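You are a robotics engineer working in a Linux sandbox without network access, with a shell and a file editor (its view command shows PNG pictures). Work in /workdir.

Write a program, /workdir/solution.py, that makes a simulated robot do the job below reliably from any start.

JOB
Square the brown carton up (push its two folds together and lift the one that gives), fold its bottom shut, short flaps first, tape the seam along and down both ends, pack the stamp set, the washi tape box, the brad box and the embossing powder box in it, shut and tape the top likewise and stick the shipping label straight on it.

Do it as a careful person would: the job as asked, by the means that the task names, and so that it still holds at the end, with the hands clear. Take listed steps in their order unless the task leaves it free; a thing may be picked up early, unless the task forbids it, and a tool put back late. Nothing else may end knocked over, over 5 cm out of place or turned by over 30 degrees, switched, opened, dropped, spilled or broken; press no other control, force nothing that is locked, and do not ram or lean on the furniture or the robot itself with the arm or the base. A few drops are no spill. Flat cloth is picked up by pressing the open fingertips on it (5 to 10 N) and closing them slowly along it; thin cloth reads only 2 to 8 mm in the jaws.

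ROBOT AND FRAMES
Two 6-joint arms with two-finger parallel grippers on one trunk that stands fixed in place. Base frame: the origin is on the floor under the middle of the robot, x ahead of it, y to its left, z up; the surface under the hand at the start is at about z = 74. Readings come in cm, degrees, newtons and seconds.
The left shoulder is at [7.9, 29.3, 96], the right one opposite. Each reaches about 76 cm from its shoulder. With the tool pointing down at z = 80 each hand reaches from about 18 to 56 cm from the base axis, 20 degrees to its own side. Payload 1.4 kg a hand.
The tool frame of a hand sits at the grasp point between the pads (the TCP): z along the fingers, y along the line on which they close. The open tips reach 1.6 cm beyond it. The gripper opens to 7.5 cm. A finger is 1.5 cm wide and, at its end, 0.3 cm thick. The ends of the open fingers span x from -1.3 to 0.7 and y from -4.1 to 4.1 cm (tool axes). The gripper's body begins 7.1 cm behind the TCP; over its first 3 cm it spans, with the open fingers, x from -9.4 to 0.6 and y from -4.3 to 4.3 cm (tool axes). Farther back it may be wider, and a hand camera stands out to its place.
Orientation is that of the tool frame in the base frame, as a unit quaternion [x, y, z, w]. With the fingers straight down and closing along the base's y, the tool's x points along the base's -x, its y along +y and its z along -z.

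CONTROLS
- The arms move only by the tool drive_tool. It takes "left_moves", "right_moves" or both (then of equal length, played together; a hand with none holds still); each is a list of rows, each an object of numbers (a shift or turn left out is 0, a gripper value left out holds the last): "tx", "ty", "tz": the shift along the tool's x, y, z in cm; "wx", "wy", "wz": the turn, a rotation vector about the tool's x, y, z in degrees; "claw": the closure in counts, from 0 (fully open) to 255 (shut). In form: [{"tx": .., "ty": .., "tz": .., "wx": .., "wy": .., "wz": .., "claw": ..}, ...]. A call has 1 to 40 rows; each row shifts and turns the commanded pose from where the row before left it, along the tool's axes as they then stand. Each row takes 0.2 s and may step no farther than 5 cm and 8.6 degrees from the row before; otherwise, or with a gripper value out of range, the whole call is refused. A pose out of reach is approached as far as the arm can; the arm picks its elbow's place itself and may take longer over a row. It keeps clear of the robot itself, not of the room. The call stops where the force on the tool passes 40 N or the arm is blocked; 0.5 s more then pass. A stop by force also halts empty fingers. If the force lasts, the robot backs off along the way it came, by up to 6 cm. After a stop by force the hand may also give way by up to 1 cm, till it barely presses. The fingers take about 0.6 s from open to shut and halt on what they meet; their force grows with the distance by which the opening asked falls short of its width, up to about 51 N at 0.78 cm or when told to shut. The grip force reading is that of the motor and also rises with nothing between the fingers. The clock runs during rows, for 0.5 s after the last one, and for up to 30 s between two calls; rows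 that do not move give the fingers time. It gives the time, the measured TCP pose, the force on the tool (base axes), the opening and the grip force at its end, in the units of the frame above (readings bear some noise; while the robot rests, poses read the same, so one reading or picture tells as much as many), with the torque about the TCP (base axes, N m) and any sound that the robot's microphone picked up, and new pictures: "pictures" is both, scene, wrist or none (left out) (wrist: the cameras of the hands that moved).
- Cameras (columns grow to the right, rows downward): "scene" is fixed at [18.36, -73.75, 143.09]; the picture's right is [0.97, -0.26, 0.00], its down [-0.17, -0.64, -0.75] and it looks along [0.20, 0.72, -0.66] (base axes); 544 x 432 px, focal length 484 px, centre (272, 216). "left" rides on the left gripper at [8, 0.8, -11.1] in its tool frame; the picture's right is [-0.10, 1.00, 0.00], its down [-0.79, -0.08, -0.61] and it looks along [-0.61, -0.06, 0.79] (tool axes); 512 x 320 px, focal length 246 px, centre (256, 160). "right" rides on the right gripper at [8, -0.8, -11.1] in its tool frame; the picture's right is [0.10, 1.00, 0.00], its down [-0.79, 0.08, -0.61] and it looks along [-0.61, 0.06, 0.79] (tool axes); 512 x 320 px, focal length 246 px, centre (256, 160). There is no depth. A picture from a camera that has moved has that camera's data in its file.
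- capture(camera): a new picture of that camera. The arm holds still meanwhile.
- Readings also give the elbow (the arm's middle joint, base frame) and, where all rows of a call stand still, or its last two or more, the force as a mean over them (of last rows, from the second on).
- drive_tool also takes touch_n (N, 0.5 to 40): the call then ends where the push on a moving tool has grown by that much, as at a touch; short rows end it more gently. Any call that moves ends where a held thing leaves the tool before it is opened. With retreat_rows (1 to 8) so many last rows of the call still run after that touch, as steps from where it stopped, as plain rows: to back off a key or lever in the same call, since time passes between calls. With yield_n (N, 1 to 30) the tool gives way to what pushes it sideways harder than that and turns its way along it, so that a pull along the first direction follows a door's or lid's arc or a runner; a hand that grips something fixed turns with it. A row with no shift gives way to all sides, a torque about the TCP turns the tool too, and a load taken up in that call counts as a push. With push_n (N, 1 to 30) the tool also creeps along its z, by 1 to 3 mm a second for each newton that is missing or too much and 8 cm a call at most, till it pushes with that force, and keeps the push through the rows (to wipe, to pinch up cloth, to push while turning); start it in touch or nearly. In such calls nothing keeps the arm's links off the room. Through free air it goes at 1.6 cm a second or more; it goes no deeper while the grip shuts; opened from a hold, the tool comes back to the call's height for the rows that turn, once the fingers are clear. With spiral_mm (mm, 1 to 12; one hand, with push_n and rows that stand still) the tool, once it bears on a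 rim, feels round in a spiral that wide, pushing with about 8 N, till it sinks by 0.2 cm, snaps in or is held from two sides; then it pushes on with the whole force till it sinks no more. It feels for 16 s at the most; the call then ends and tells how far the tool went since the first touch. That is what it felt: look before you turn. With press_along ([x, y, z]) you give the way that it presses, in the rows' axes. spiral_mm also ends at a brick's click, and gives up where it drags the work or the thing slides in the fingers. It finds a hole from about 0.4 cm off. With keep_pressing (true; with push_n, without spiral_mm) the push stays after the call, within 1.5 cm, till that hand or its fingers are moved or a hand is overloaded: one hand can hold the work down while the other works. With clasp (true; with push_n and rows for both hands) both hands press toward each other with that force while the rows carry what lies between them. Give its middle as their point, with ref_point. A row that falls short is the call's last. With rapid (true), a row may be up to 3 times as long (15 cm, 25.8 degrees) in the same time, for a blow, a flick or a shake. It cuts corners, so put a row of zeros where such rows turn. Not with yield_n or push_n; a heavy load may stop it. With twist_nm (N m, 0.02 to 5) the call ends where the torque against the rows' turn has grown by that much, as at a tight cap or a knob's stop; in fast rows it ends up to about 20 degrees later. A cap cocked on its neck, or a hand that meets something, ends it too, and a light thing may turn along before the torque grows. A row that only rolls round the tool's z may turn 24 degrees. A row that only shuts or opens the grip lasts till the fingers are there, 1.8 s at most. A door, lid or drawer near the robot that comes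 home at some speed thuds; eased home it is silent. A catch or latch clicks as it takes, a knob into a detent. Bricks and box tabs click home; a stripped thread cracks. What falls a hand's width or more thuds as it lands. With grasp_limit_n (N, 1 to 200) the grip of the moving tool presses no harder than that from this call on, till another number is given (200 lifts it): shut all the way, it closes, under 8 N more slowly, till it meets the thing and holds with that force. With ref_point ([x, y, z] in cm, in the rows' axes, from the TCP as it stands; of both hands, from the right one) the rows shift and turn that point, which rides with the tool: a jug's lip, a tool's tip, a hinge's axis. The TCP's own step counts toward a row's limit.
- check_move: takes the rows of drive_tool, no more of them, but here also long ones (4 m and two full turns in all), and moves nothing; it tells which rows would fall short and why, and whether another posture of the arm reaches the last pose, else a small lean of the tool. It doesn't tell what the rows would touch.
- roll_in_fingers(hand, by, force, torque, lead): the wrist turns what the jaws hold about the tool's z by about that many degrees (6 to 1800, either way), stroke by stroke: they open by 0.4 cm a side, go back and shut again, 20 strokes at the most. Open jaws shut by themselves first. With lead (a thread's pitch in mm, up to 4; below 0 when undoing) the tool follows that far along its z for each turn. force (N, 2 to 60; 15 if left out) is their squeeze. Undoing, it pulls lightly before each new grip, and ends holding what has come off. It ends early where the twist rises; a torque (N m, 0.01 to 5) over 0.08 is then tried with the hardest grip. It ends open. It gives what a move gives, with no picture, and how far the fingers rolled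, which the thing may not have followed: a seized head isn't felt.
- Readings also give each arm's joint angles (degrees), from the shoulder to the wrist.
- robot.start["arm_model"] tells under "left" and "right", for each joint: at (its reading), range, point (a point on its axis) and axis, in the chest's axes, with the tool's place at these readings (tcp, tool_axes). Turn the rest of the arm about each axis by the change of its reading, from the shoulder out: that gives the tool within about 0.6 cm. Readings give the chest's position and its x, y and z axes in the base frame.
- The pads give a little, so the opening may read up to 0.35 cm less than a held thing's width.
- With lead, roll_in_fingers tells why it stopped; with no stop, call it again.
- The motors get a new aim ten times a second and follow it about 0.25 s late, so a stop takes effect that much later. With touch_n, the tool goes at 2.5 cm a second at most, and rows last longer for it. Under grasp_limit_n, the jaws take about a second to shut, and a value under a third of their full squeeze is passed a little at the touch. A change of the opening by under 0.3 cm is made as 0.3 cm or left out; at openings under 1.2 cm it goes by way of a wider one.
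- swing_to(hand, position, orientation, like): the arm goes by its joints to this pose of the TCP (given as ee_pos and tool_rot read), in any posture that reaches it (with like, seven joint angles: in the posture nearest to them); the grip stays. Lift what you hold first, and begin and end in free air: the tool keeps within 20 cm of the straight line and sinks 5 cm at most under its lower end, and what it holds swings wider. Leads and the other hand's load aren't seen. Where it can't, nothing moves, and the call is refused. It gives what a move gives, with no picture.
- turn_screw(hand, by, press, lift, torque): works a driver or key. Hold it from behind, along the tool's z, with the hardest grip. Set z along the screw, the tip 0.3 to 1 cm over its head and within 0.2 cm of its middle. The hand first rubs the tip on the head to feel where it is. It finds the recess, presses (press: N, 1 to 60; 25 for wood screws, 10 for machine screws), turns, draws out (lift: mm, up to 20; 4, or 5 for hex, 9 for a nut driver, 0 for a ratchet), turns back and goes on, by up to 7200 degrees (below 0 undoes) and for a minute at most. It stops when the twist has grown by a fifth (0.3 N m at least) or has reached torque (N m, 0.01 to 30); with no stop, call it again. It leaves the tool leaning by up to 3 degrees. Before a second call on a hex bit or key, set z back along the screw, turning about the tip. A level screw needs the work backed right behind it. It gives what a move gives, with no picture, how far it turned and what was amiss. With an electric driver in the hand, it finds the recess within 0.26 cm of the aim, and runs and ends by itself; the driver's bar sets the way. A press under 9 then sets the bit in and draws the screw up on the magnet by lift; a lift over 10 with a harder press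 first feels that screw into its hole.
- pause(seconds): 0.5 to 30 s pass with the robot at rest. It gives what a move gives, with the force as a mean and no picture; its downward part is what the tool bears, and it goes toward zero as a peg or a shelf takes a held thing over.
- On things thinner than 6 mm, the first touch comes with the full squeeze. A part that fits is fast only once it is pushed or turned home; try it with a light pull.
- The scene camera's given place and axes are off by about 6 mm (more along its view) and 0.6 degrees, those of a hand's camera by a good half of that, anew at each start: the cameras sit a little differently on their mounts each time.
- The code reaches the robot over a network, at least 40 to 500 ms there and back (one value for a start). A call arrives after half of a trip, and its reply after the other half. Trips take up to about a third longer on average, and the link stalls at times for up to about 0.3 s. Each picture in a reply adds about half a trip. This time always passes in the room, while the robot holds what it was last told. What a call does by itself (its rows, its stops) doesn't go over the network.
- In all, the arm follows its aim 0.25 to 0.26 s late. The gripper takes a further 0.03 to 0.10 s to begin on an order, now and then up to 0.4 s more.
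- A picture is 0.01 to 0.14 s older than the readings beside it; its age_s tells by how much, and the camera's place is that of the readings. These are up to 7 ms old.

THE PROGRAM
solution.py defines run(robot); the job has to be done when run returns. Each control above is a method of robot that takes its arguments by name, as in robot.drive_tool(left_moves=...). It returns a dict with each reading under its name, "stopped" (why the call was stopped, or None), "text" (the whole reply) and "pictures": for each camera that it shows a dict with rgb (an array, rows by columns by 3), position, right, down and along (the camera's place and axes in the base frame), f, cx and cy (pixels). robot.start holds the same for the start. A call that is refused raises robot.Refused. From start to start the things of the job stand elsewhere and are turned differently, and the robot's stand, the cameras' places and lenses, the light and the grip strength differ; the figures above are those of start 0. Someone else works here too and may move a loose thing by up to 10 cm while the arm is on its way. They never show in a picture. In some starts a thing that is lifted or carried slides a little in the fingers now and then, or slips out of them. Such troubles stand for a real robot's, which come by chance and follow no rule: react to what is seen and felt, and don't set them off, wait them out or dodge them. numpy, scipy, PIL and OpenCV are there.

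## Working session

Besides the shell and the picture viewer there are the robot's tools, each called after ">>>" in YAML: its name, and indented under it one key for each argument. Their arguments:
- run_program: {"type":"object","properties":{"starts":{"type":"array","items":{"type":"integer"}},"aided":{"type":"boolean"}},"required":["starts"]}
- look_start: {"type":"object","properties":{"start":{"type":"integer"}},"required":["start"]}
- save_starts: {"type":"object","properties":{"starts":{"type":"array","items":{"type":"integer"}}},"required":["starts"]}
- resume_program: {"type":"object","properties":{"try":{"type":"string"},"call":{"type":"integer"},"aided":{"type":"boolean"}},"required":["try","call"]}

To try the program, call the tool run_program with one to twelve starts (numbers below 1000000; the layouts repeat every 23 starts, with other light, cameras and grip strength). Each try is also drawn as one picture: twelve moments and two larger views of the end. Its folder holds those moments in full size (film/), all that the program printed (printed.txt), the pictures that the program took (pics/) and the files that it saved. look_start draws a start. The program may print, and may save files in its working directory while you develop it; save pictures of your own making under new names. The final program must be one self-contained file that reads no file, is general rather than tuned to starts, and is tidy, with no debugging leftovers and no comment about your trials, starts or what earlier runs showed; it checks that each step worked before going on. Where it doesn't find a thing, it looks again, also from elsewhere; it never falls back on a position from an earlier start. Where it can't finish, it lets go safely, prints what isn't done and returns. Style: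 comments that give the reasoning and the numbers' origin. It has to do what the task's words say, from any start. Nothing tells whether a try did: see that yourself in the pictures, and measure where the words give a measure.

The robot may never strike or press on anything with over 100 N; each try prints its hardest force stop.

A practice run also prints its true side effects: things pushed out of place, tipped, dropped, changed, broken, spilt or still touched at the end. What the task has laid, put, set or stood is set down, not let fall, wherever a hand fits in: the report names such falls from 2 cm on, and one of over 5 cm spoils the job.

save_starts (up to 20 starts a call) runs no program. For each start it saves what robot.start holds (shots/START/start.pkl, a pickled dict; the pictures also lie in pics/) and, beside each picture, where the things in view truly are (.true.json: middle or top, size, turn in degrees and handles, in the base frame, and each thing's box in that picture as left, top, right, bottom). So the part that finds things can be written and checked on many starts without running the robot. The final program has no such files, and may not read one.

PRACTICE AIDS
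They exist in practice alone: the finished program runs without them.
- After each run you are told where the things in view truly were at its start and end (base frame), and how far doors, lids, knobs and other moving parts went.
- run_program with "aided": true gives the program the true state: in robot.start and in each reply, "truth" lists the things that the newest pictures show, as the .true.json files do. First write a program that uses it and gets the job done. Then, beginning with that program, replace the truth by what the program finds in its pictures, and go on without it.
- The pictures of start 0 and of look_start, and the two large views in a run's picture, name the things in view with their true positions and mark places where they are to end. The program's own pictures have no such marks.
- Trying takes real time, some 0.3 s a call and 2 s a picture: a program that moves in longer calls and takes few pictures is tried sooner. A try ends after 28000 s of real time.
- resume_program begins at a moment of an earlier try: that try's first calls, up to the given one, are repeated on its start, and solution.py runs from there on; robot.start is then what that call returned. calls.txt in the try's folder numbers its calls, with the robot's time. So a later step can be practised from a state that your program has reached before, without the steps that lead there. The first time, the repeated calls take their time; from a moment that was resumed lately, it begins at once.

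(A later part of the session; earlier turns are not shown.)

View /workdir/v/a.png

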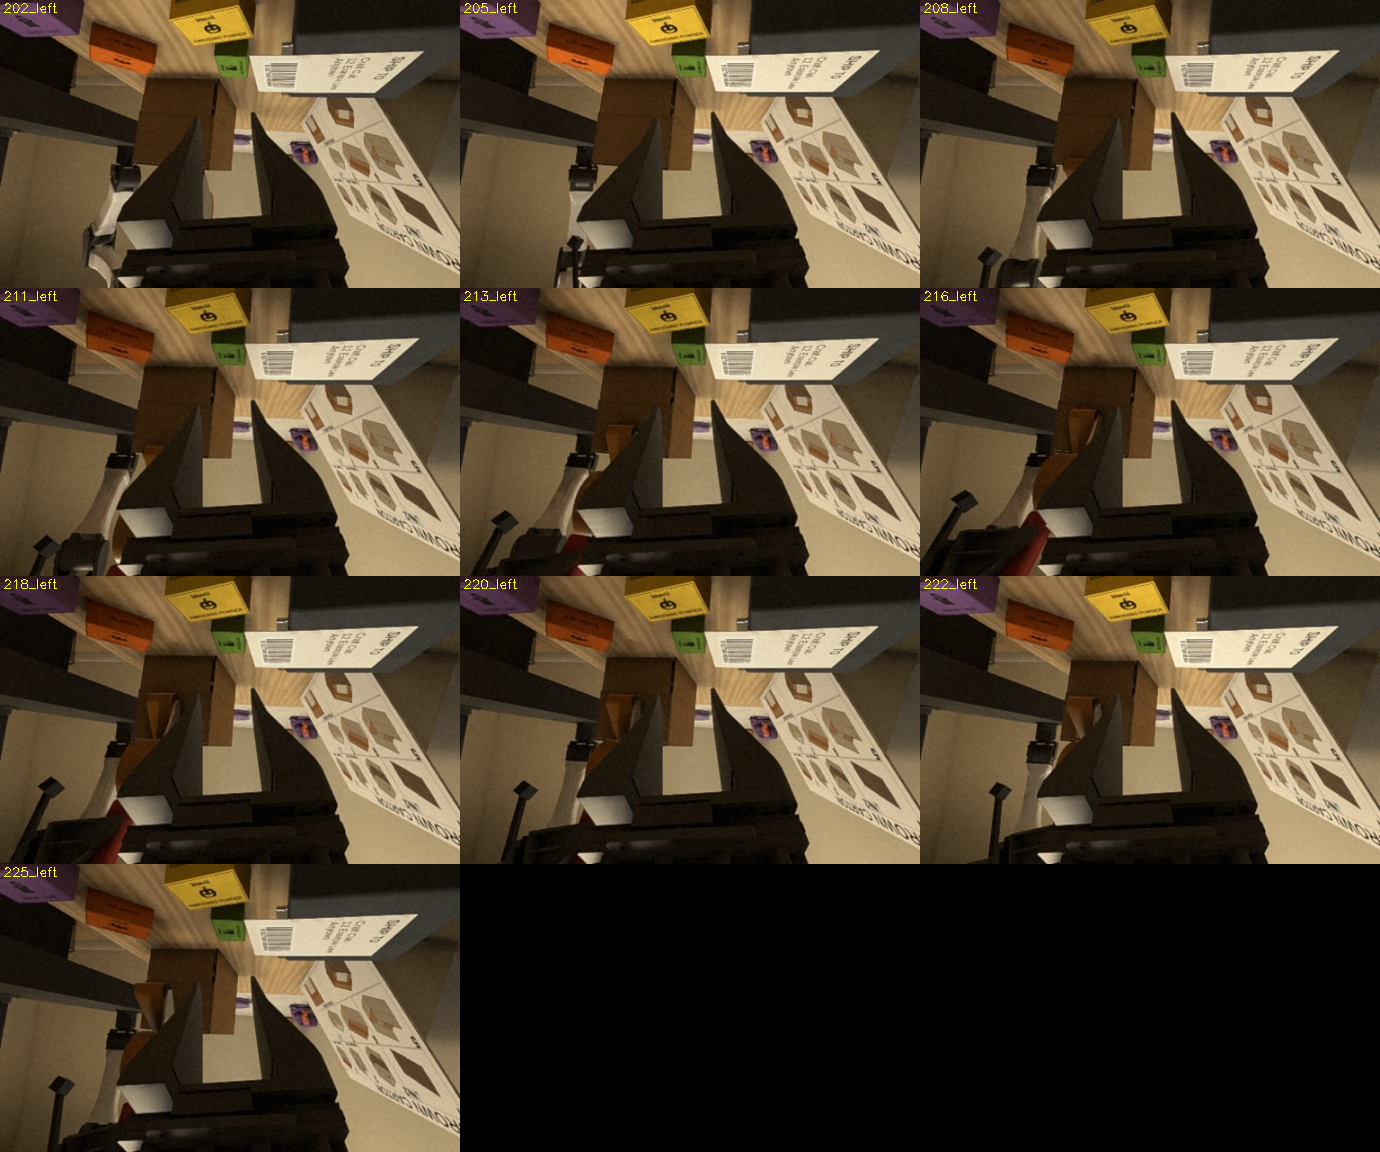

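```bash
cd /workdir && ls && wc -l src/* exp/* tools/*
```

```text
exp
old
pics
runs
shots
solution.py
src
start0
tools
v
  145 src/a_kin.py
  142 src/arm0.py
  210 src/b_arm.py
   77 src/dev.py
  119 src/kin.py
  146 exp/common.py
   29 exp/e1.py
    7 exp/e10.py
    6 exp/e11.py
   11 exp/e12.py
   10 exp/e13.py
   18 exp/e14.py
   15 exp/e15.py
   17 exp/e16.py
   22 exp/e2.py
   26 exp/e3.py
   25 exp/e4.py
   27 exp/e5.py
   28 exp/e6.py
   36 exp/e7.py
   20 exp/e8.py
   20 exp/e9.py
    9 tools/build.py
    9 tools/crop.py
   33 tools/dry.py
   22 tools/fitkin.py
    2 tools/last.sh
   33 tools/maps.py
   13 tools/mont.py
    3 tools/out.sh
   16 tools/rect.py
   18 tools/stiff.py
   50 tools/truecam.py
 1364 total
```

```bash
cd /workdir && cat src/a_kin.py src/b_arm.py src/dev.py
```

```text
import itertools
import math

import cv2
import numpy as np
from scipy.optimize import least_squares
from scipy.spatial.transform import Rotation

X, Y, Z = np.eye(3)
O = np.zeros(3)
SIDES = ("left", "right")
TABLE = 74.0


class Trouble(Exception):
    """A step did not work."""


class Stopped(Trouble):
    """The robot cut a move short."""


# ------------------------------------------------------------------ geometry


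def V(*a):
    return np.array(a, float)


def norm(v):
    return float(np.linalg.norm(v))


def unit(v):
    return np.asarray(v, float) / np.linalg.norm(v)


def cos(deg):
    return np.cos(np.radians(deg))


def sin(deg):
    return np.sin(np.radians(deg))


def wrap(deg, period=360.0):
    return (deg + period / 2) % period - period / 2


def turn(v):
    """The matrix of a rotation vector in degrees."""
    return cv2.Rodrigues(np.radians(np.asarray(v, float)))[0]


def rotvec(R):
    return np.degrees(Rotation.from_matrix(R).as_rotvec())


def Rx(deg):
    c, s = math.cos(math.radians(deg)), math.sin(math.radians(deg))
    return np.array([[1, 0, 0], [0, c, -s], [0, s, c]])


def Ry(deg):
    c, s = math.cos(math.radians(deg)), math.sin(math.radians(deg))
    return np.array([[c, 0, s], [0, 1, 0], [-s, 0, c]])


def Rz(deg):
    c, s = math.cos(math.radians(deg)), math.sin(math.radians(deg))
    return np.array([[c, -s, 0], [s, c, 0], [0, 0, 1]])


def frame(z, x):
    """Axes with z as given and x as near to the given one as can be."""
    z = unit(z)
    x = unit(x - (x @ z) * z)
    return np.column_stack([x, np.cross(z, x), z])


CUBE = np.array(list(itertools.product((-0.5, 0.5), repeat=3)))


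class Box:
    def __init__(self, centre, R, size):
        self.centre, self.R, self.size = np.asarray(centre, float), R, np.asarray(size, float)

    def corners(self):
        return self.centre + (CUBE * self.size) @ self.R.T

    def distance(self, points):
        """Signed distance of the points from the box."""
        d = np.abs((points - self.centre) @ self.R) - self.size / 2
        return np.linalg.norm(np.maximum(d, 0), axis=-1) + np.minimum(d.max(-1), 0)


# ---------------------------------------------------------------- kinematics

# Link lengths and joint ranges are those of robot.start["arm_model"]; its third joint is fixed.
UPPER, FORE, FORE_UP, WRIST, HAND, TIP_OFF = 26.4, 24.5, 6.0, 7.4, 16.63, 4.4
Q_LOW, Q_HIGH = V(-148, -88, 2, -88, 2, -118), V(173, 118, 175, 88, 178, 118)
DOWN = np.diag([-1.0, 1.0, -1.0])  # fingers down, camera toward the robot


def shoulder(sign):
    return V(6, 30 * sign, 96)


def chain(sign, q):
    """A point on each joint's axis, the axes, and the tool pose; sign is +1 for the left arm."""
    R1 = Rz(-sign * q[0])
    p2 = shoulder(sign) + 2 * R1[:, 0]
    p3 = p2 + UPPER * (R1 @ Ry(q[1]))[:, 2]
    p4 = p3 + R1 @ Ry(q[1] + q[2] - 90) @ V(FORE, 0, FORE_UP)
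    R4 = R1 @ Ry(q[1] + q[2] + q[3] - 180)
    p5 = p4 - WRIST * R4[:, 2]
    R5 = R4 @ Rx(sign * (q[4] - 90))
    R6 = R5 @ Rz(sign * q[5])
    points = np.array([shoulder(sign), p2, p3, p4, p5, p5])
    axes = np.array([-sign * Z, R1[:, 1], R1[:, 1], R1[:, 1], sign * R4[:, 0], sign * R5[:, 2]])
    return points, axes, p5 + R6 @ V(-TIP_OFF, 0, -HAND), R6 @ DOWN


def forward(sign, q):
    return chain(sign, q)[2:]


def inverse(sign, p, R):
    """Joint angles (elbow up) for a tool pose, and how many cm the wrist could reach farther."""
    w = p - HAND * R[:, 2] - TIP_OFF * R[:, 0] - shoulder(sign)
    yaw = math.atan2(w[1], w[0])
    M = Rz(-math.degrees(yaw)) @ R @ DOWN
    side = math.asin(max(-1.0, min(1.0, -M[1, 2])))
    pitch = math.atan2(M[0, 2], M[2, 2])
    roll = math.atan2(M[1, 0], M[1, 1])
    r = math.hypot(w[0], w[1]) - 2 + WRIST * math.sin(pitch)
    h = w[2] + WRIST * math.cos(pitch)
    fore, d = math.hypot(FORE, FORE_UP), math.hypot(r, h)
    bend = math.acos(max(-1.0, min(1.0, (d * d - UPPER**2 - fore**2) / (2 * UPPER * fore))))
    q2 = math.atan2(r, h) - math.atan2(fore * math.sin(bend), UPPER + fore * math.cos(bend))
    q3 = bend + math.atan2(FORE_UP, FORE)
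    q4 = (pitch - q2 - q3) % (2 * math.pi) - math.pi
    return np.degrees([-sign * yaw, q2, q3, q4, sign * side + math.pi / 2, sign * roll]), UPPER + fore - d


# ---------------------------------------------------------------------- arms

TIP = V(-0.3, 0, 1.6)  # the middle of the shut fingertips, in tool axes
STIFFNESS = V(80, 80, 80, 10, 10, 10)  # N m per radian: joint deflection against the force read
FRICTION = V(0.22, 0.55, 0.5, 0.4, 0.5, 0.4)  # degrees by which each joint rests short of its aim
# The finger's outline as the hand cameras show it: z, the x of its slanted edge, its thickness.
FINGER = ((1.6, -1.3, 0.3), (0, -1.9, 0.5), (-1.5, -3.0, 0.9), (-3, -4.5, 1.5), (-4.3, -6.7, 2.1),
          (-5.3, -9.4, 2.3), (-6.7, -9.4, 2.3))


def hand_shape(width):
    """The hand as balls (x, y, z, radius) in tool axes; the first ones are the fingertips."""
    balls = []
    for z, back, thick in FINGER:
        for x in np.linspace(0.6, back, 2 + int(-back / 1.6)):
            balls += [(x, s * (width / 2 + y), z, 0) for s in (1, -1) for y in (0, thick)]
    balls += [(x, y, -8, 0.9) for x in (-8.5, -6.5, -4.4, -2.3, -0.3) for y in (-3.4, -1.2, 1.2, 3.4)]
    balls += [(-TIP_OFF, 0, z, 3.1) for z in (-10.5, -13, -15.5, -18)]
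    balls += [(x, 0, -11.7, 0.9) for x in (0.5, 2.5, 4.5, 6.5)] + [(8.8, 0, -11.9, 2.2)]
    return np.array(balls)


class Aim:
    """What a hand is to do: bring its point `at` to p, with axes R, and exert `push` there."""

    def __init__(self, p, R, at=TIP, push=O):
        self.p, self.R, self.at, self.push = np.asarray(p, float), R, at, push

    def pose(self):
        return self.p - self.R @ self.at, self.R

    def moved(self, shift=O, push=O):
        return Aim(self.p + shift, self.R, self.at, push)

    def toward(self, other, share):
        p = self.p + self.R @ (other.at - self.at)
        R = self.R @ turn(share * rotvec(self.R.T @ other.R))
        return Aim(p + share * (other.p - p), R, other.at, self.push + share * (other.push - self.push))


class Arm:
    """One arm: its calibration, its readings, and the command that it holds."""

    def __init__(self, side, reading):
        self.side, self.sign = side, 1 if side == "left" else -1
        self.error = np.zeros(18)  # joint zeros, base turn and shift, camera turn and shift
        self.load = None  # (weight, centre of mass in tool axes) of what it carries
        self.read(reading)
        self.rest()

    def read(self, reading):
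        self.q = np.array(reading[self.side + "_joint angles"])[[0, 1, 3, 4, 5, 6]]
        self.width = reading[self.side + "_grip_width"]

    def rest(self):
        """Take the present place as the command, as the robot does after a stop."""
        self.sent, self.lead = self.q.copy(), np.zeros(6)
        self.aim = Aim(*self.pose(), at=O)

    def to_world(self, p, R=None, error=None):
        error = self.error if error is None else error
        B, s = turn(error[6:9]), shoulder(self.sign)
        p = s + (p - s) @ B.T + error[9:12]
        return p if R is None else (p, B @ R)

    def pose(self, q=None, error=None):
        """Where the tool truly is at these joint readings."""
        error = self.error if error is None else error
        return self.to_world(*forward(self.sign, (self.q if q is None else q) + error[:6]), error)

    def point(self, at=TIP):
        p, R = self.pose()
        return p + R @ at

    def joints(self, aim):
        """The readings at which the tool is at the aim, and the command that holds it there."""
        B, s = turn(self.error[6:9]), shoulder(self.sign)
        p, R = aim.pose()
        q, spare = inverse(self.sign, s + B.T @ (p - s - self.error[9:12]), B.T @ R)
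        points, axes, p, R = chain(self.sign, q)
        forces = [(aim.push, aim.at)] + ([(self.load[0] * Z, self.load[1])] if self.load else [])
        torque = sum(np.cross(axes, (p + R @ at - points) / 100) @ f for f, at in forces)
        q = q - self.error[:6]
        return q, q + np.degrees(torque / STIFFNESS), spare

    def margin(self, aim):
        """Degrees left to the nearest joint limit; a cm of reach counts as 8 of them."""
        q, command, spare = self.joints(aim)
        both = np.array([q, command])
        return min((both - Q_LOW).min(), (Q_HIGH - both).min(), 8 * (spare - 0.4), 2 * (both[:, 2].min() - 25))

    def push(self, at):
        """The force that the point exerts, from how far the joints are held off their command."""
        points, axes, p, R = chain(self.sign, self.q + self.error[:6])
        torque = np.radians(self.sent - self.lead - self.q) * STIFFNESS
        if self.load:
            torque -= np.cross(axes, (p + R @ self.load[1] - points) / 100) @ (self.load[0] * Z)
        weight = 1 / (FRICTION * STIFFNESS)
        J = np.cross(axes, (p + R @ at - points) / 100)
        return np.linalg.lstsq(J * weight[:, None], torque * weight, rcond=None)[0]

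    def balls(self, q=None, width=None):
        """The hand and the links from the elbow on, as centres and radii."""
        q = (self.q if q is None else q) + self.error[:6]
        points, axes, p, R = chain(self.sign, q)
        hand = hand_shape(self.width if width is None else width)
        links = [points[2] + k * (points[3] - points[2]) for k in np.linspace(0, 1, 7)]
        links += [(points[3] + points[4]) / 2] + [points[4] + k * self.sign * axes[4] for k in (5, 7.5)]
        centres = np.vstack([p + hand[:, :3] @ R.T, links])
        return self.to_world(centres), np.r_[hand[:, 3], np.full(len(links), 3.7)]

    def clearance(self, aim, boxes, width=None):
        centres, radii = self.balls(self.joints(aim)[0], width)
        return min((box.distance(centres) - radii).min() for box in boxes)


class Body:
    """Both arms, moved through drive_tool."""

    ROW = (4.6, 8.0)  # cm and degrees a row, just inside drive_tool's limits

    def __init__(self, robot):
        self.robot = robot
        self.left, self.right = self.arms = [Arm(side, robot.start) for side in SIDES]

    def send(self, commands, claws=None, **options):
        """Play lists of joint commands, leading each joint by its friction."""
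        poses = {}
        for arm, qs in commands.items():
            poses[arm] = [forward(arm.sign, arm.sent)]
            for q in qs:
                arm.lead = np.clip(arm.lead + q - (arm.sent - arm.lead), -FRICTION, FRICTION)
                arm.sent = q + arm.lead
                poses[arm].append(forward(arm.sign, arm.sent))
        self.play(poses, claws, **options)

    def play(self, poses, claws=None, **options):
        rows = {arm: [] for arm in poses}
        for k in range(1, len(next(iter(poses.values())))):
            steps = {arm: (P[k - 1][1].T @ (P[k][0] - P[k - 1][0]), rotvec(P[k - 1][1].T @ P[k][1]))
                     for arm, P in poses.items()}
            n = max(math.ceil(max(norm(t) / 4.95, norm(w) / 8.55, 0.5)) for t, w in steps.values())
            for arm, (t, w) in steps.items():
                for i in range(n):
                    step = [*turn(-w * i / n) @ t / n, *w / n]
                    rows[arm].append(dict(zip(("tx", "ty", "tz", "wx", "wy", "wz"), map(float, step))))
        for arm, width in (claws or {}).items():
            rows[arm][0]["claw"] = round(255 * (1 - min(max(width, 0), 7.5) / 7.5))
        for k in range(0, len(next(iter(rows.values()))), 40):
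            reply = self.robot.drive_tool(**{a.side + "_moves": r[k:k + 40] for a, r in rows.items()}, **options)
            for arm in self.arms:
                arm.read(reply)
            if reply["stopped"] or "short by" in reply["text"]:
                for arm in rows:
                    arm.rest()
                raise Stopped(reply["stopped"] or "a pose is out of reach")

    def move(self, paths, step=2.0, swing=6.0, claws=None, **options):
        """Straight from aim to aim, at so many cm and degrees a row; paths maps arms to aims."""
        paths = {arm: p if isinstance(p, list) else [p] for arm, p in paths.items()}
        commands = {arm: [] for arm in paths}
        for k in range(len(next(iter(paths.values())))):
            n = 1
            for arm, path in paths.items():
                a, b = arm.aim.toward(path[k], 0), path[k]
                n = max(n, norm(b.p - a.p) / step, norm(rotvec(a.R.T @ b.R)) / swing, norm(b.push - a.push) / 1.5)
            n = math.ceil(n)
            for arm, path in paths.items():
                aims = [arm.aim.toward(path[k], (i + 1) / n) for i in range(n)]
                commands[arm] += [np.clip(arm.joints(a)[1], Q_LOW + 1, Q_HIGH - 1) for a in aims]
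                arm.aim = path[k]
        self.send(commands, claws, **options)

    def travel(self, paths, pace=1.0, claws=None):
        """From aim to aim by the joints, through free air."""
        paths = {arm: p if isinstance(p, list) else [p] for arm, p in paths.items()}
        commands = {}
        for arm, path in paths.items():
            qs = [arm.sent - arm.lead]
            for aim in path:
                a, b = qs[-1], np.clip(arm.joints(aim)[1], Q_LOW + 1, Q_HIGH - 1)
                P = [forward(arm.sign, a + (b - a) * k / 12) for k in range(13)]
                n = 12 * max(max(norm(p - o) / self.ROW[0], norm(rotvec(Q.T @ R)) / self.ROW[1])
                             for (o, Q), (p, R) in zip(P, P[1:]))
                n = math.ceil(n / pace / 0.9 + 0.01)
                qs += [a + (b - a) * (k + 1) / n for k in range(n)]
            commands[arm], arm.aim = qs[1:], path[-1]
        n = max(map(len, commands.values()))
        self.send({arm: qs + qs[-1:] * (n - len(qs)) for arm, qs in commands.items()}, claws)

    def grip(self, claws, **options):
        self.play({arm: [forward(arm.sign, arm.sent)] * 2 for arm in claws}, claws, **options)

    def settle(self, *arms, within=0.2):
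        """Work off what friction has left between the aims and the readings, in free air."""
        for _ in range(3):
            poses = {}
            for arm in arms:
                if norm(arm.point(arm.aim.at) - arm.aim.p) > within:
                    q, command, _ = arm.joints(arm.aim)
                    miss, before = q - arm.q, forward(arm.sign, arm.sent)
                    back = (miss * arm.lead < 0) & (np.abs(miss) > 0.2)
                    arm.lead = np.clip(np.where(back, np.sign(miss) * FRICTION, arm.lead + miss), -2.5, 2.5)
                    arm.sent = command + arm.lead
                    poses[arm] = [before, forward(arm.sign, arm.sent)]
            if not poses:
                return
            self.play(poses)



# ------------------------------------------------------------------ dev only
import pickle, base64, zlib, traceback, time
np.set_printoptions(precision=2, suppress=True, linewidth=200)
RESUME = None
CAL = None

def enc(o, memo):
    if isinstance(o, Spy): return ('__spy__',)
    if isinstance(o, (list, tuple)) and not hasattr(o, '_fields'): return type(o)(enc(x, memo) for x in o)
    if isinstance(o, dict): return {k: enc(v, memo) for k, v in o.items()}
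    if type(o).__name__ in globals() and globals()[type(o).__name__] is type(o) and hasattr(o, '__dict__'):
        if id(o) in memo: return ('__ref__', id(o))
        memo[id(o)] = 1
        return ('__obj__', id(o), type(o).__name__, enc({k: v for k, v in o.__dict__.items() if not k.startswith('_')}, memo))
    return o

def dec(o, memo, spy):
    if isinstance(o, tuple) and len(o) and isinstance(o[0], str):
        if o[0] == '__spy__': return spy
        if o[0] == '__ref__': return memo[o[1]]
        if o[0] == '__obj__':
            memo[o[1]] = x = object.__new__(globals()[o[2]]); x.__dict__.update(dec(o[3], memo, spy)); return x
    if isinstance(o, (list, tuple)): return type(o)(dec(x, memo, spy) for x in o)
    if isinstance(o, dict): return {k: dec(v, memo, spy) for k, v in o.items()}
    return o

class Spy:
    def __init__(s, robot):
        s.r = robot; s.start = robot.start; s.Refused = robot.Refused; s.n = 0; s.truth = {}; s.marks = {}; s.log = []; s.last = {}
        s.take(robot.start, 'start')
    def take(s, r, tag):
        if 'left_ee_pos' in r: s.last = {k: v for k, v in r.items() if k not in ('pictures', 'truth', 'text')}
        for t in r.get('truth') or []: s.truth[t['name']] = t
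        if r.get('pictures'):
            pics = {k: dict(v, rgb=cv2.imencode('.png', v['rgb'])[1]) for k, v in r['pictures'].items()}
            s.log.append(dict(n=s.n, tag=tag, pictures=pics, truth=r.get('truth'), last=s.last))
        if r.get('stopped') or 'short' in r.get('text', '') or 'sound' in r.get('text', '') or 'heard' in r.get('text', ''):
            print('   >>#%d' % s.n, [l[:230] for l in r['text'].split('\n') if not l.startswith(('left_', 'right_', 'chest', 'time_s', 'right joints', 'left joints', 'pictures', 'stops so'))])
        return r
    def __getattr__(s, name):
        f = getattr(s.r, name)
        def call(**k):
            r = f(**k); s.n += 1
            return s.take(r, k.get('camera', name))
        return call
    def mark(s, name, state):
        s.marks[name] = zlib.compress(pickle.dumps(dict(n=s.n, truth=s.truth, last=s.last, state=enc(state, {}))))
        print('MARK', name, s.n, 't', s.last.get('time_s'))
    def resume(s):
        d = pickle.loads(zlib.decompress(base64.b64decode(RESUME))); s.n, s.truth, s.last = d['n'], d['truth'], d['last']
        return dec(d['state'], {}, s)
    def save(s):
        pickle.dump(s.marks, open('marks.pkl', 'wb')); pickle.dump(s.log, open('log.pkl', 'wb'))

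def tell(b, *arms, tag=''):
    for a in arms or b.arms:
        print('#%d' % b.robot.n, tag, a.side[0], 'aim', np.round(a.aim.p, 1), 'err', a.point(a.aim.at) - a.aim.p, np.round(rotvec(a.pose()[1] @ a.aim.R.T), 1), 'push', np.round(a.push(a.aim.at), 1), 'w', a.width, 'q', np.round(a.q).astype(int))

def snap(b, *cams):
    for c in cams: b.robot.capture(camera=c)

def angles(b, *cams):
    snap(b, *cams); T = b.robot.truth
    print('#%d   ang' % b.robot.n, ' '.join(f"{''.join(w[0] for w in n.split()[2:])}={t['now']:.0f}" for n, t in sorted(T.items()) if 'now' in t and not n.endswith(('back wall', 'left wall'))), [v for k, v in T.get('brown carton', {}).items() if k in ('centre', 'yaw', 'tilt')])

def run(robot):
    spy = Spy(robot); b = None
    try:
        b = spy.resume() if RESUME else begin(spy)
        main(b)
    except Exception:
        print(traceback.format_exc()[-700:])
        for c in ('scene', 'left', 'right'): robot.capture(camera=c)
    finally:
        print(' ' * 1500)
        spy.save()
```

```bash
cd /workdir && cat exp/common.py
```

```text
CAL13 = dict(left=[-0.01, -0.3, 1.18, 4.31, -0.23, -1.44, 0.42, -1.06, 0.0, 2.13, -0.26, -0.65, 0.01, 0.31, -0.09, -0.12, 0.24, -0.33],
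 right=[-0.67, 1.7, 0.36, -6.15, -0.88, 1.88, -0.19, -2.0, -0.01, -3.01, -0.25, -0.1, 0.25, -0.13, -0.06, -0.1, 0.18, 0.11])
def begin(spy):
    b = Body(spy)
    for a in b.arms: a.error = V(*CAL13[a.side]); a.rest()
    return b
def scene(b):
    T=b.robot.truth; B=[Box(T[n]['centre'],Rz(T[n]['yaw']),T[n]['size']) for n in ('stamp set','washi tape box','brad box','embossing powder box')]
    g=V(*T['red tape gun']['centre']); G=Rz(T['red tape gun']['yaw'])
    B+=[Box(g+G@V(-9,-1.7,-.4),G,(12.6,2.4,3.2)),Box(g+G@V(3.8,.9,0),G,(9.6,9.6,5.6)),Box(g+G@V(12,-3,0),G,(6.5,6,5.6))]
    return B
def carton(b):
    c=b.robot.truth['brown carton']; return V(*c['centre'][:2],74),Rz(c['yaw']+90)

def square(b,tl=30,tr=25,over=124):
    L,R=b.arms
    b.travel({L:Aim(V(32,18,96),DOWN),R:Aim(V(34,-28,96),DOWN)}); snap(b,'right','left')
    C,G=carton(b); e,d=G[:,0],-G[:,1]; B=scene(b)
    def fold(th): return C+10*d+.35*Z+14*(cos(th)*d+sin(th)*Z)
    plans={}
    for a,P,tilt,h in ((L,C-10*d+.35*Z,tl,.35),(R,fold(2),tr,.84)):
        best=None
        for off in (0,1,-1,2,-2,3,-3):
            for pitch in (0,10,20,30):
                Rt=frame(-Z+a.sign*np.tan(np.radians(tilt))*d+np.tan(np.radians(pitch))*e,-e)
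                w=max(0,h/abs(Rt[2,1])-.6); w=w if w>.25 else 0
                aim=Aim(P+off*e,Rt,V(-.3 if pitch==0 else .4,-a.sign*(w/2+.3),1.6))
                c=a.clearance(aim.moved(-a.sign*.7*d),B,w); m=a.margin(aim.moved(O,a.sign*15*d))
                sc=min(c,1.5)+min(m,10)/5-.05*abs(off)-pitch/100
                if best is None or sc>best[0]: best=(sc,aim,w,off,pitch,c,m)
        plans[a]=best; print(a.side,np.round(best[2:],2))
    aL,aR=plans[L][1],plans[R][1]
    b.travel({L:aL.moved(-.7*d+8*Z),R:aR.moved(.7*d+8*Z)},claws={a:p[2]+.05*(p[2]>0) for a,p in plans.items()})
    b.move({L:aL.moved(-.7*d+Z),R:aR.moved(.7*d+Z)}); b.settle(L,R); tell(b)
    b.move({L:aL.moved(-.7*d,-4*Z),R:aR.moved(.7*d,-4*Z)},step=.5); tell(b); snap(b,'left','right')
    u=unit((aR.p-aL.p)*V(1,1,0))
    b.move({L:[aL.moved(O,F*u-4*Z) for F in (5,15)],R:[aR.moved(O,-F*u-3*Z) for F in (5,15)]},step=.4); tell(b); snap(b,'left','right')
    b.move({L:aL.moved(O,15*u-4*Z),R:aR.moved(fold(12)-fold(2),-15*u+1.3*Z)},step=.5); tell(b); angles(b,'right')
    if b.robot.truth['brown carton right wall']['now']<3: raise Trouble('flat')
    eL,eR=(aL.p-C)@e,(aR.p-C)@e
    b.sq=dict(C=C,G=G,aL=aL,aR=aR,eL=eL,eR=eR)
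    go(b,*[pair(b,th,F,0,down=3) for th,F in ((20,12),(30,9),(45,6),(60,4))],pair(b,72,2,0,down=1.5),step=1.2)
    go(b,pair(b,80,1.5,.5,2),pair(b,88,1,1,2,12),step=1.2)
def pair(b,th,F,k=1,phi=0,lean=0,down=0):
    C,G,aL,aR,eL,eR=[b.sq[n] for n in 'C G aL aR eL eR'.split()]
    C1,G1=V(37,-14,74),np.eye(3)
    Gk=G@turn(k*rotvec(G.T@G1)); Ck=C+k*(C1-C); e,d=Gk[:,0],-Gk[:,1]
    foot=Ck+10*d+.35*Z
    pl=foot+20*(-cos(phi)*d+sin(phi)*Z)+eL*e; pr=foot+14*(cos(th-phi)*d+sin(th-phi)*Z)+eR*e
    v=unit(pr-pl); T=Gk@G.T
    return Aim(pl,turn(-lean*e)@T@aL.R,aL.at,F*v*(V(1,1,0) if down else 1)-down*Z),Aim(pr,T@aR.R,aR.at,-F*v)
def go(b,*ps,**k):
    b.move({b.left:[p[0] for p in ps],b.right:[p[1] for p in ps]},**k); angles(b,'right')
def overbend(b,over=150):
    go(b,*[pair(b,t,1.5,1,2+.6*(t-88),12) for t in (100,112,124,136,over)],step=1.2); snap(b,'scene'); tell(b)
    go(b,*[pair(b,t,1,1,max(0,2+.6*(t-100)),12) for t in (136,124,112,100)],step=1.2)
    p=pair(b,84,0,1,0,12)
    go(b,pair(b,92,0,1,0,12),(p[0].moved(Y+.5*Z),p[1].moved(-Y+Z)),step=1)
def clamp(b,C,G,pitch,gap,F,w=None):
    L,R=b.arms
    return {a:Aim(C+G@V(0,a.sign*(10.35+gap),0),G@Ry(-pitch)@Rx(-a.sign*al)@Rz(-90)@DOWN,V(x,0,1.6),-a.sign*F*G[:,1]) for a,al,x in ((L,62,-1.1),(R,40,.6))}
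TBL=Box(V(50,-20,69),np.eye(3),(120,150,10))
def hold(a,C,G,cfg,t=0,gap=0,F=0):
    s,al,p0,up=cfg
    return Aim(C+G@Ry(t)@V(0,0,up)+G@V(0,a.sign*(10.35+gap),0),G@Ry(t-p0)@Rx(-a.sign*al)@Rz(a.sign*90*s)@DOWN,V(.6,0,1.6) if s>0 else V(-1.1,0,1.6) if s<0 else V(0,-.3*a.sign,1.6),-a.sign*F*G[:,1])
def pickcfg(a,keys,B,p0min=55):
    best=[]
    for s,als in ((0,(35,45)),):
        for al in als:
            for p0 in range(p0min,80,5):
                cfg=(s,al,p0,0); aims=[hold(a,C,G,cfg,t,gap) for C,G,t,gap in keys]
                m=min(a.margin(x) for x in aims)
                if m>0: c=min(a.clearance(x,B,0) for x in aims); best.append((min(m,12)/4+min(c,2.5),cfg,m,c))
    best=max(best); print(a.side,best); return best[1]
def turn90(b,C,G,C1,G1,sg=1,F=7):
    L,R=b.arms; B=scene(b)+[TBL]; zt=74+15.5
    keys=[(C,G,0,2.5),(C,G,0,0),(V(*C1[:2],zt),G1,sg*45,0),(C1,G1,sg*90,0),(C1,G1,sg*90,2.5)]
    cfg={a:pickcfg(a,keys,B) for a in b.arms}
    def H(C,G,t=0,gap=0,F=0): return {a:hold(a,C,G,cfg[a],sg*t,gap,F) for a in b.arms}
    b.travel(H(C+7*Z,G,0,4),claws={L:0,R:0})
    b.move(H(C,G,0,2)); b.settle(L,R); angles(b,'scene')
    b.move(H(C,G),step=.7); b.move(H(C,G,0,0,F),step=.5); tell(b); angles(b,'left','right')
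    b.move(H(C+3*Z,G,0,0,F),step=1)
    for t in (15,45,70):
        k=min(1,t/45); b.move(H(V(*(C+k*(C1-C))[:2],zt),G@turn(k*rotvec(G.T@G1)),t,0,F),step=1.2,swing=4); angles(b,'scene')
    b.move(H(C1+1.5*Z,G1,90,0,F),step=1,swing=4); tell(b); angles(b,'scene')
    b.move(H(C1-.2*Z,G1,90,0,F),step=.5)
    b.move(H(C1-.2*Z,G1,90,0,0),step=.7); b.move(H(C1,G1,90,2.5,0),step=.7); angles(b,'scene')
    b.move(H(C1+6*Z,G1,90,4,0))
def standing(b):
    T=b.robot.truth; l,r=[V(*T['brown carton %s wall'%s]['centre']) for s in SIDES]
    C=(l+r)/2+4.8*Z; u=unit((l-r)*V(1,1,0)); u=u*np.sign(u[1])
    return C,np.column_stack([np.cross(u,Z),u,Z])
def shorts(b,C,G,deep=4):
    def H(i,z,al): return {a:Aim(C+G@V(-3,a.sign*(10-i),z),G@Rx(-a.sign*al)@DOWN) for a in b.arms}
    def path(*ps): return {a:[H(*p)[a] for p in ps] for a in b.arms}
    b.travel(H(-3,5,30),claws={a:0 for a in b.arms}); b.settle(*b.arms)
    b.move(path((0,5,30),(2,4.5,25),(3.5,2.8,15),(4,.5,8)),step=1); angles(b,'scene')
    b.move(path((3.2,-2,3),(2.4,-deep,0)),step=1); tell(b); angles(b,'left','right')
    b.move(path((3.5,-1,3),(4,4,15),(0,8,30)),step=1.5); angles(b,'scene')
ROLLER=V(14.1,-4.8,0); GRIP=V(-5.8,-1.7,-.4); TG=Ry(-20)@np.diag([1.,-1,-1]); NOSE=TG.T@(ROLLER-GRIP)
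def ori(psi,m=Y):
    gx=-Z*cos(psi)+m*sin(psi); gz=np.cross(Z,m); return np.column_stack([gx,np.cross(gz,gx),gz])
def gun(p,Gm,F=O): return Aim(p,Gm@TG,NOSE,F)
def apart(b,aims,w=(0,0)):
    (c,r),(d,s)=[a.balls(a.joints(aims[a])[0],k) for a,k in zip(b.arms,w)]
    return (np.linalg.norm(c[:,None]-d[None],axis=2)-r[:,None]-s[None]).min()
def longs(b,C,G,F=9):
    L,R=b.arms
    def H(a,th,l,T=0,gap=0,y=0,N=0):
        n=G@V(a.sign*cos(th),0,sin(th)); u=G@V(-a.sign*sin(th),0,cos(th))
        return Aim(C+G@V(a.sign*7,a.sign*y,0)+l*u+(.35+gap)*n,G@Ry(-5 if a is L else -20)@Rx(-a.sign*40)@Rz(0 if a is L else 90)@DOWN,V(.6,0,1.6) if a is L else V(0,.3,1.6),push=-T*n-N*u)
    def polar(a):
        p=G.T@(a.point(a.aim.at)-C)*V(a.sign,1,1)-V(7,0,0); return np.degrees(np.arctan2(-p[0],p[2]))+3,np.hypot(p[0],p[2])
    b.travel({a:H(a,0,10,0,2.5,10) for a in b.arms})
    b.move({a:[H(a,0,9,0,2.5,4),H(a,0,6.2,0,2)] for a in b.arms}); b.settle(L,R)
    b.move({a:H(a,0,6.2) for a in b.arms},step=1)
    b.move({a:H(a,6,6.2,3.5) for a in b.arms},step=.7)
    th=6; T=5
    for k in range(16):
        b.move({a:H(a,min(90,th+10),5.8 if th<35 else 5.3,T,N=.7*cos(th)) for a in b.arms},step=.7)
        P=np.array([polar(a) for a in b.arms]); t=P[:,0].mean()
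        print('T %.1f'%T,P.round(1).ravel(),end=' '); angles(b,'left')
        if t<th+5: T+=.7
        th=t
        if th>82: break
    b.move({a:H(a,90,4.8,7) for a in b.arms},step=.7); tell(b); angles(b,'scene')
    def S(z,F=0): return Aim(C+G@V(0,6,.35+z),G@Rx(-40)@Rz(-90)@DOWN,V(.6,0,1.6),push=-F*Z)
    b.move({a:[H(a,90,4.8,3),H(a,70,5,2),H(a,45,5,0,1),H(a,20,8,0,0,7)] for a in b.arms},step=1); angles(b,'scene')
    b.travel({R:Aim(V(34,-34,96),DOWN)}); C,G=standing(b)
    b.move({L:S(6.5)},claws={L:7}); b.settle(L)
    b.move({L:[S(3,3),S(0,9),S(0,F+5)]},step=.8); b.grip({L:3.5}); tell(b,L); angles(b,'scene','left')
def takegun(b):
    L,R=b.arms; t=b.robot.truth['red tape gun']; g=V(*t['centre']); G=Rz(t['yaw'])
    a=Aim(g+G@GRIP,Rz(22)@G@TG,O); 
    b.travel({R:a.moved(9*Z)},claws={R:7.5}); b.settle(R); snap(b,'right')
    b.move({R:a},step=1.5); b.settle(R); b.grip({R:0}); tell(b,R); snap(b,'right')
    R.load=(4.5,TG.T@(V(2.5,0,0)-GRIP))
    b.move({R:a.moved(18*Z)}); snap(b,'right','scene')
def truenose(b):
    global NOSE
    R=b.right; t=b.robot.truth['red tape gun']; c=V(*t['centre']); p,Rt=R.pose(); gz=(Rt@TG.T)[:,2]
    h=unit(V(*t['handles'][0])-c); gz=unit(gz-(gz@h)*h); gx=turn(-(180+10.3)*gz)@h
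    Gm=np.column_stack([gx,np.cross(gz,gx),gz]); n=Rt.T@(c+Gm@ROLLER-p)
    print('nose',n,'nominal',TG.T@(ROLLER-GRIP),'turn',rotvec((Rt@TG.T).T@Gm)); NOSE=n
```

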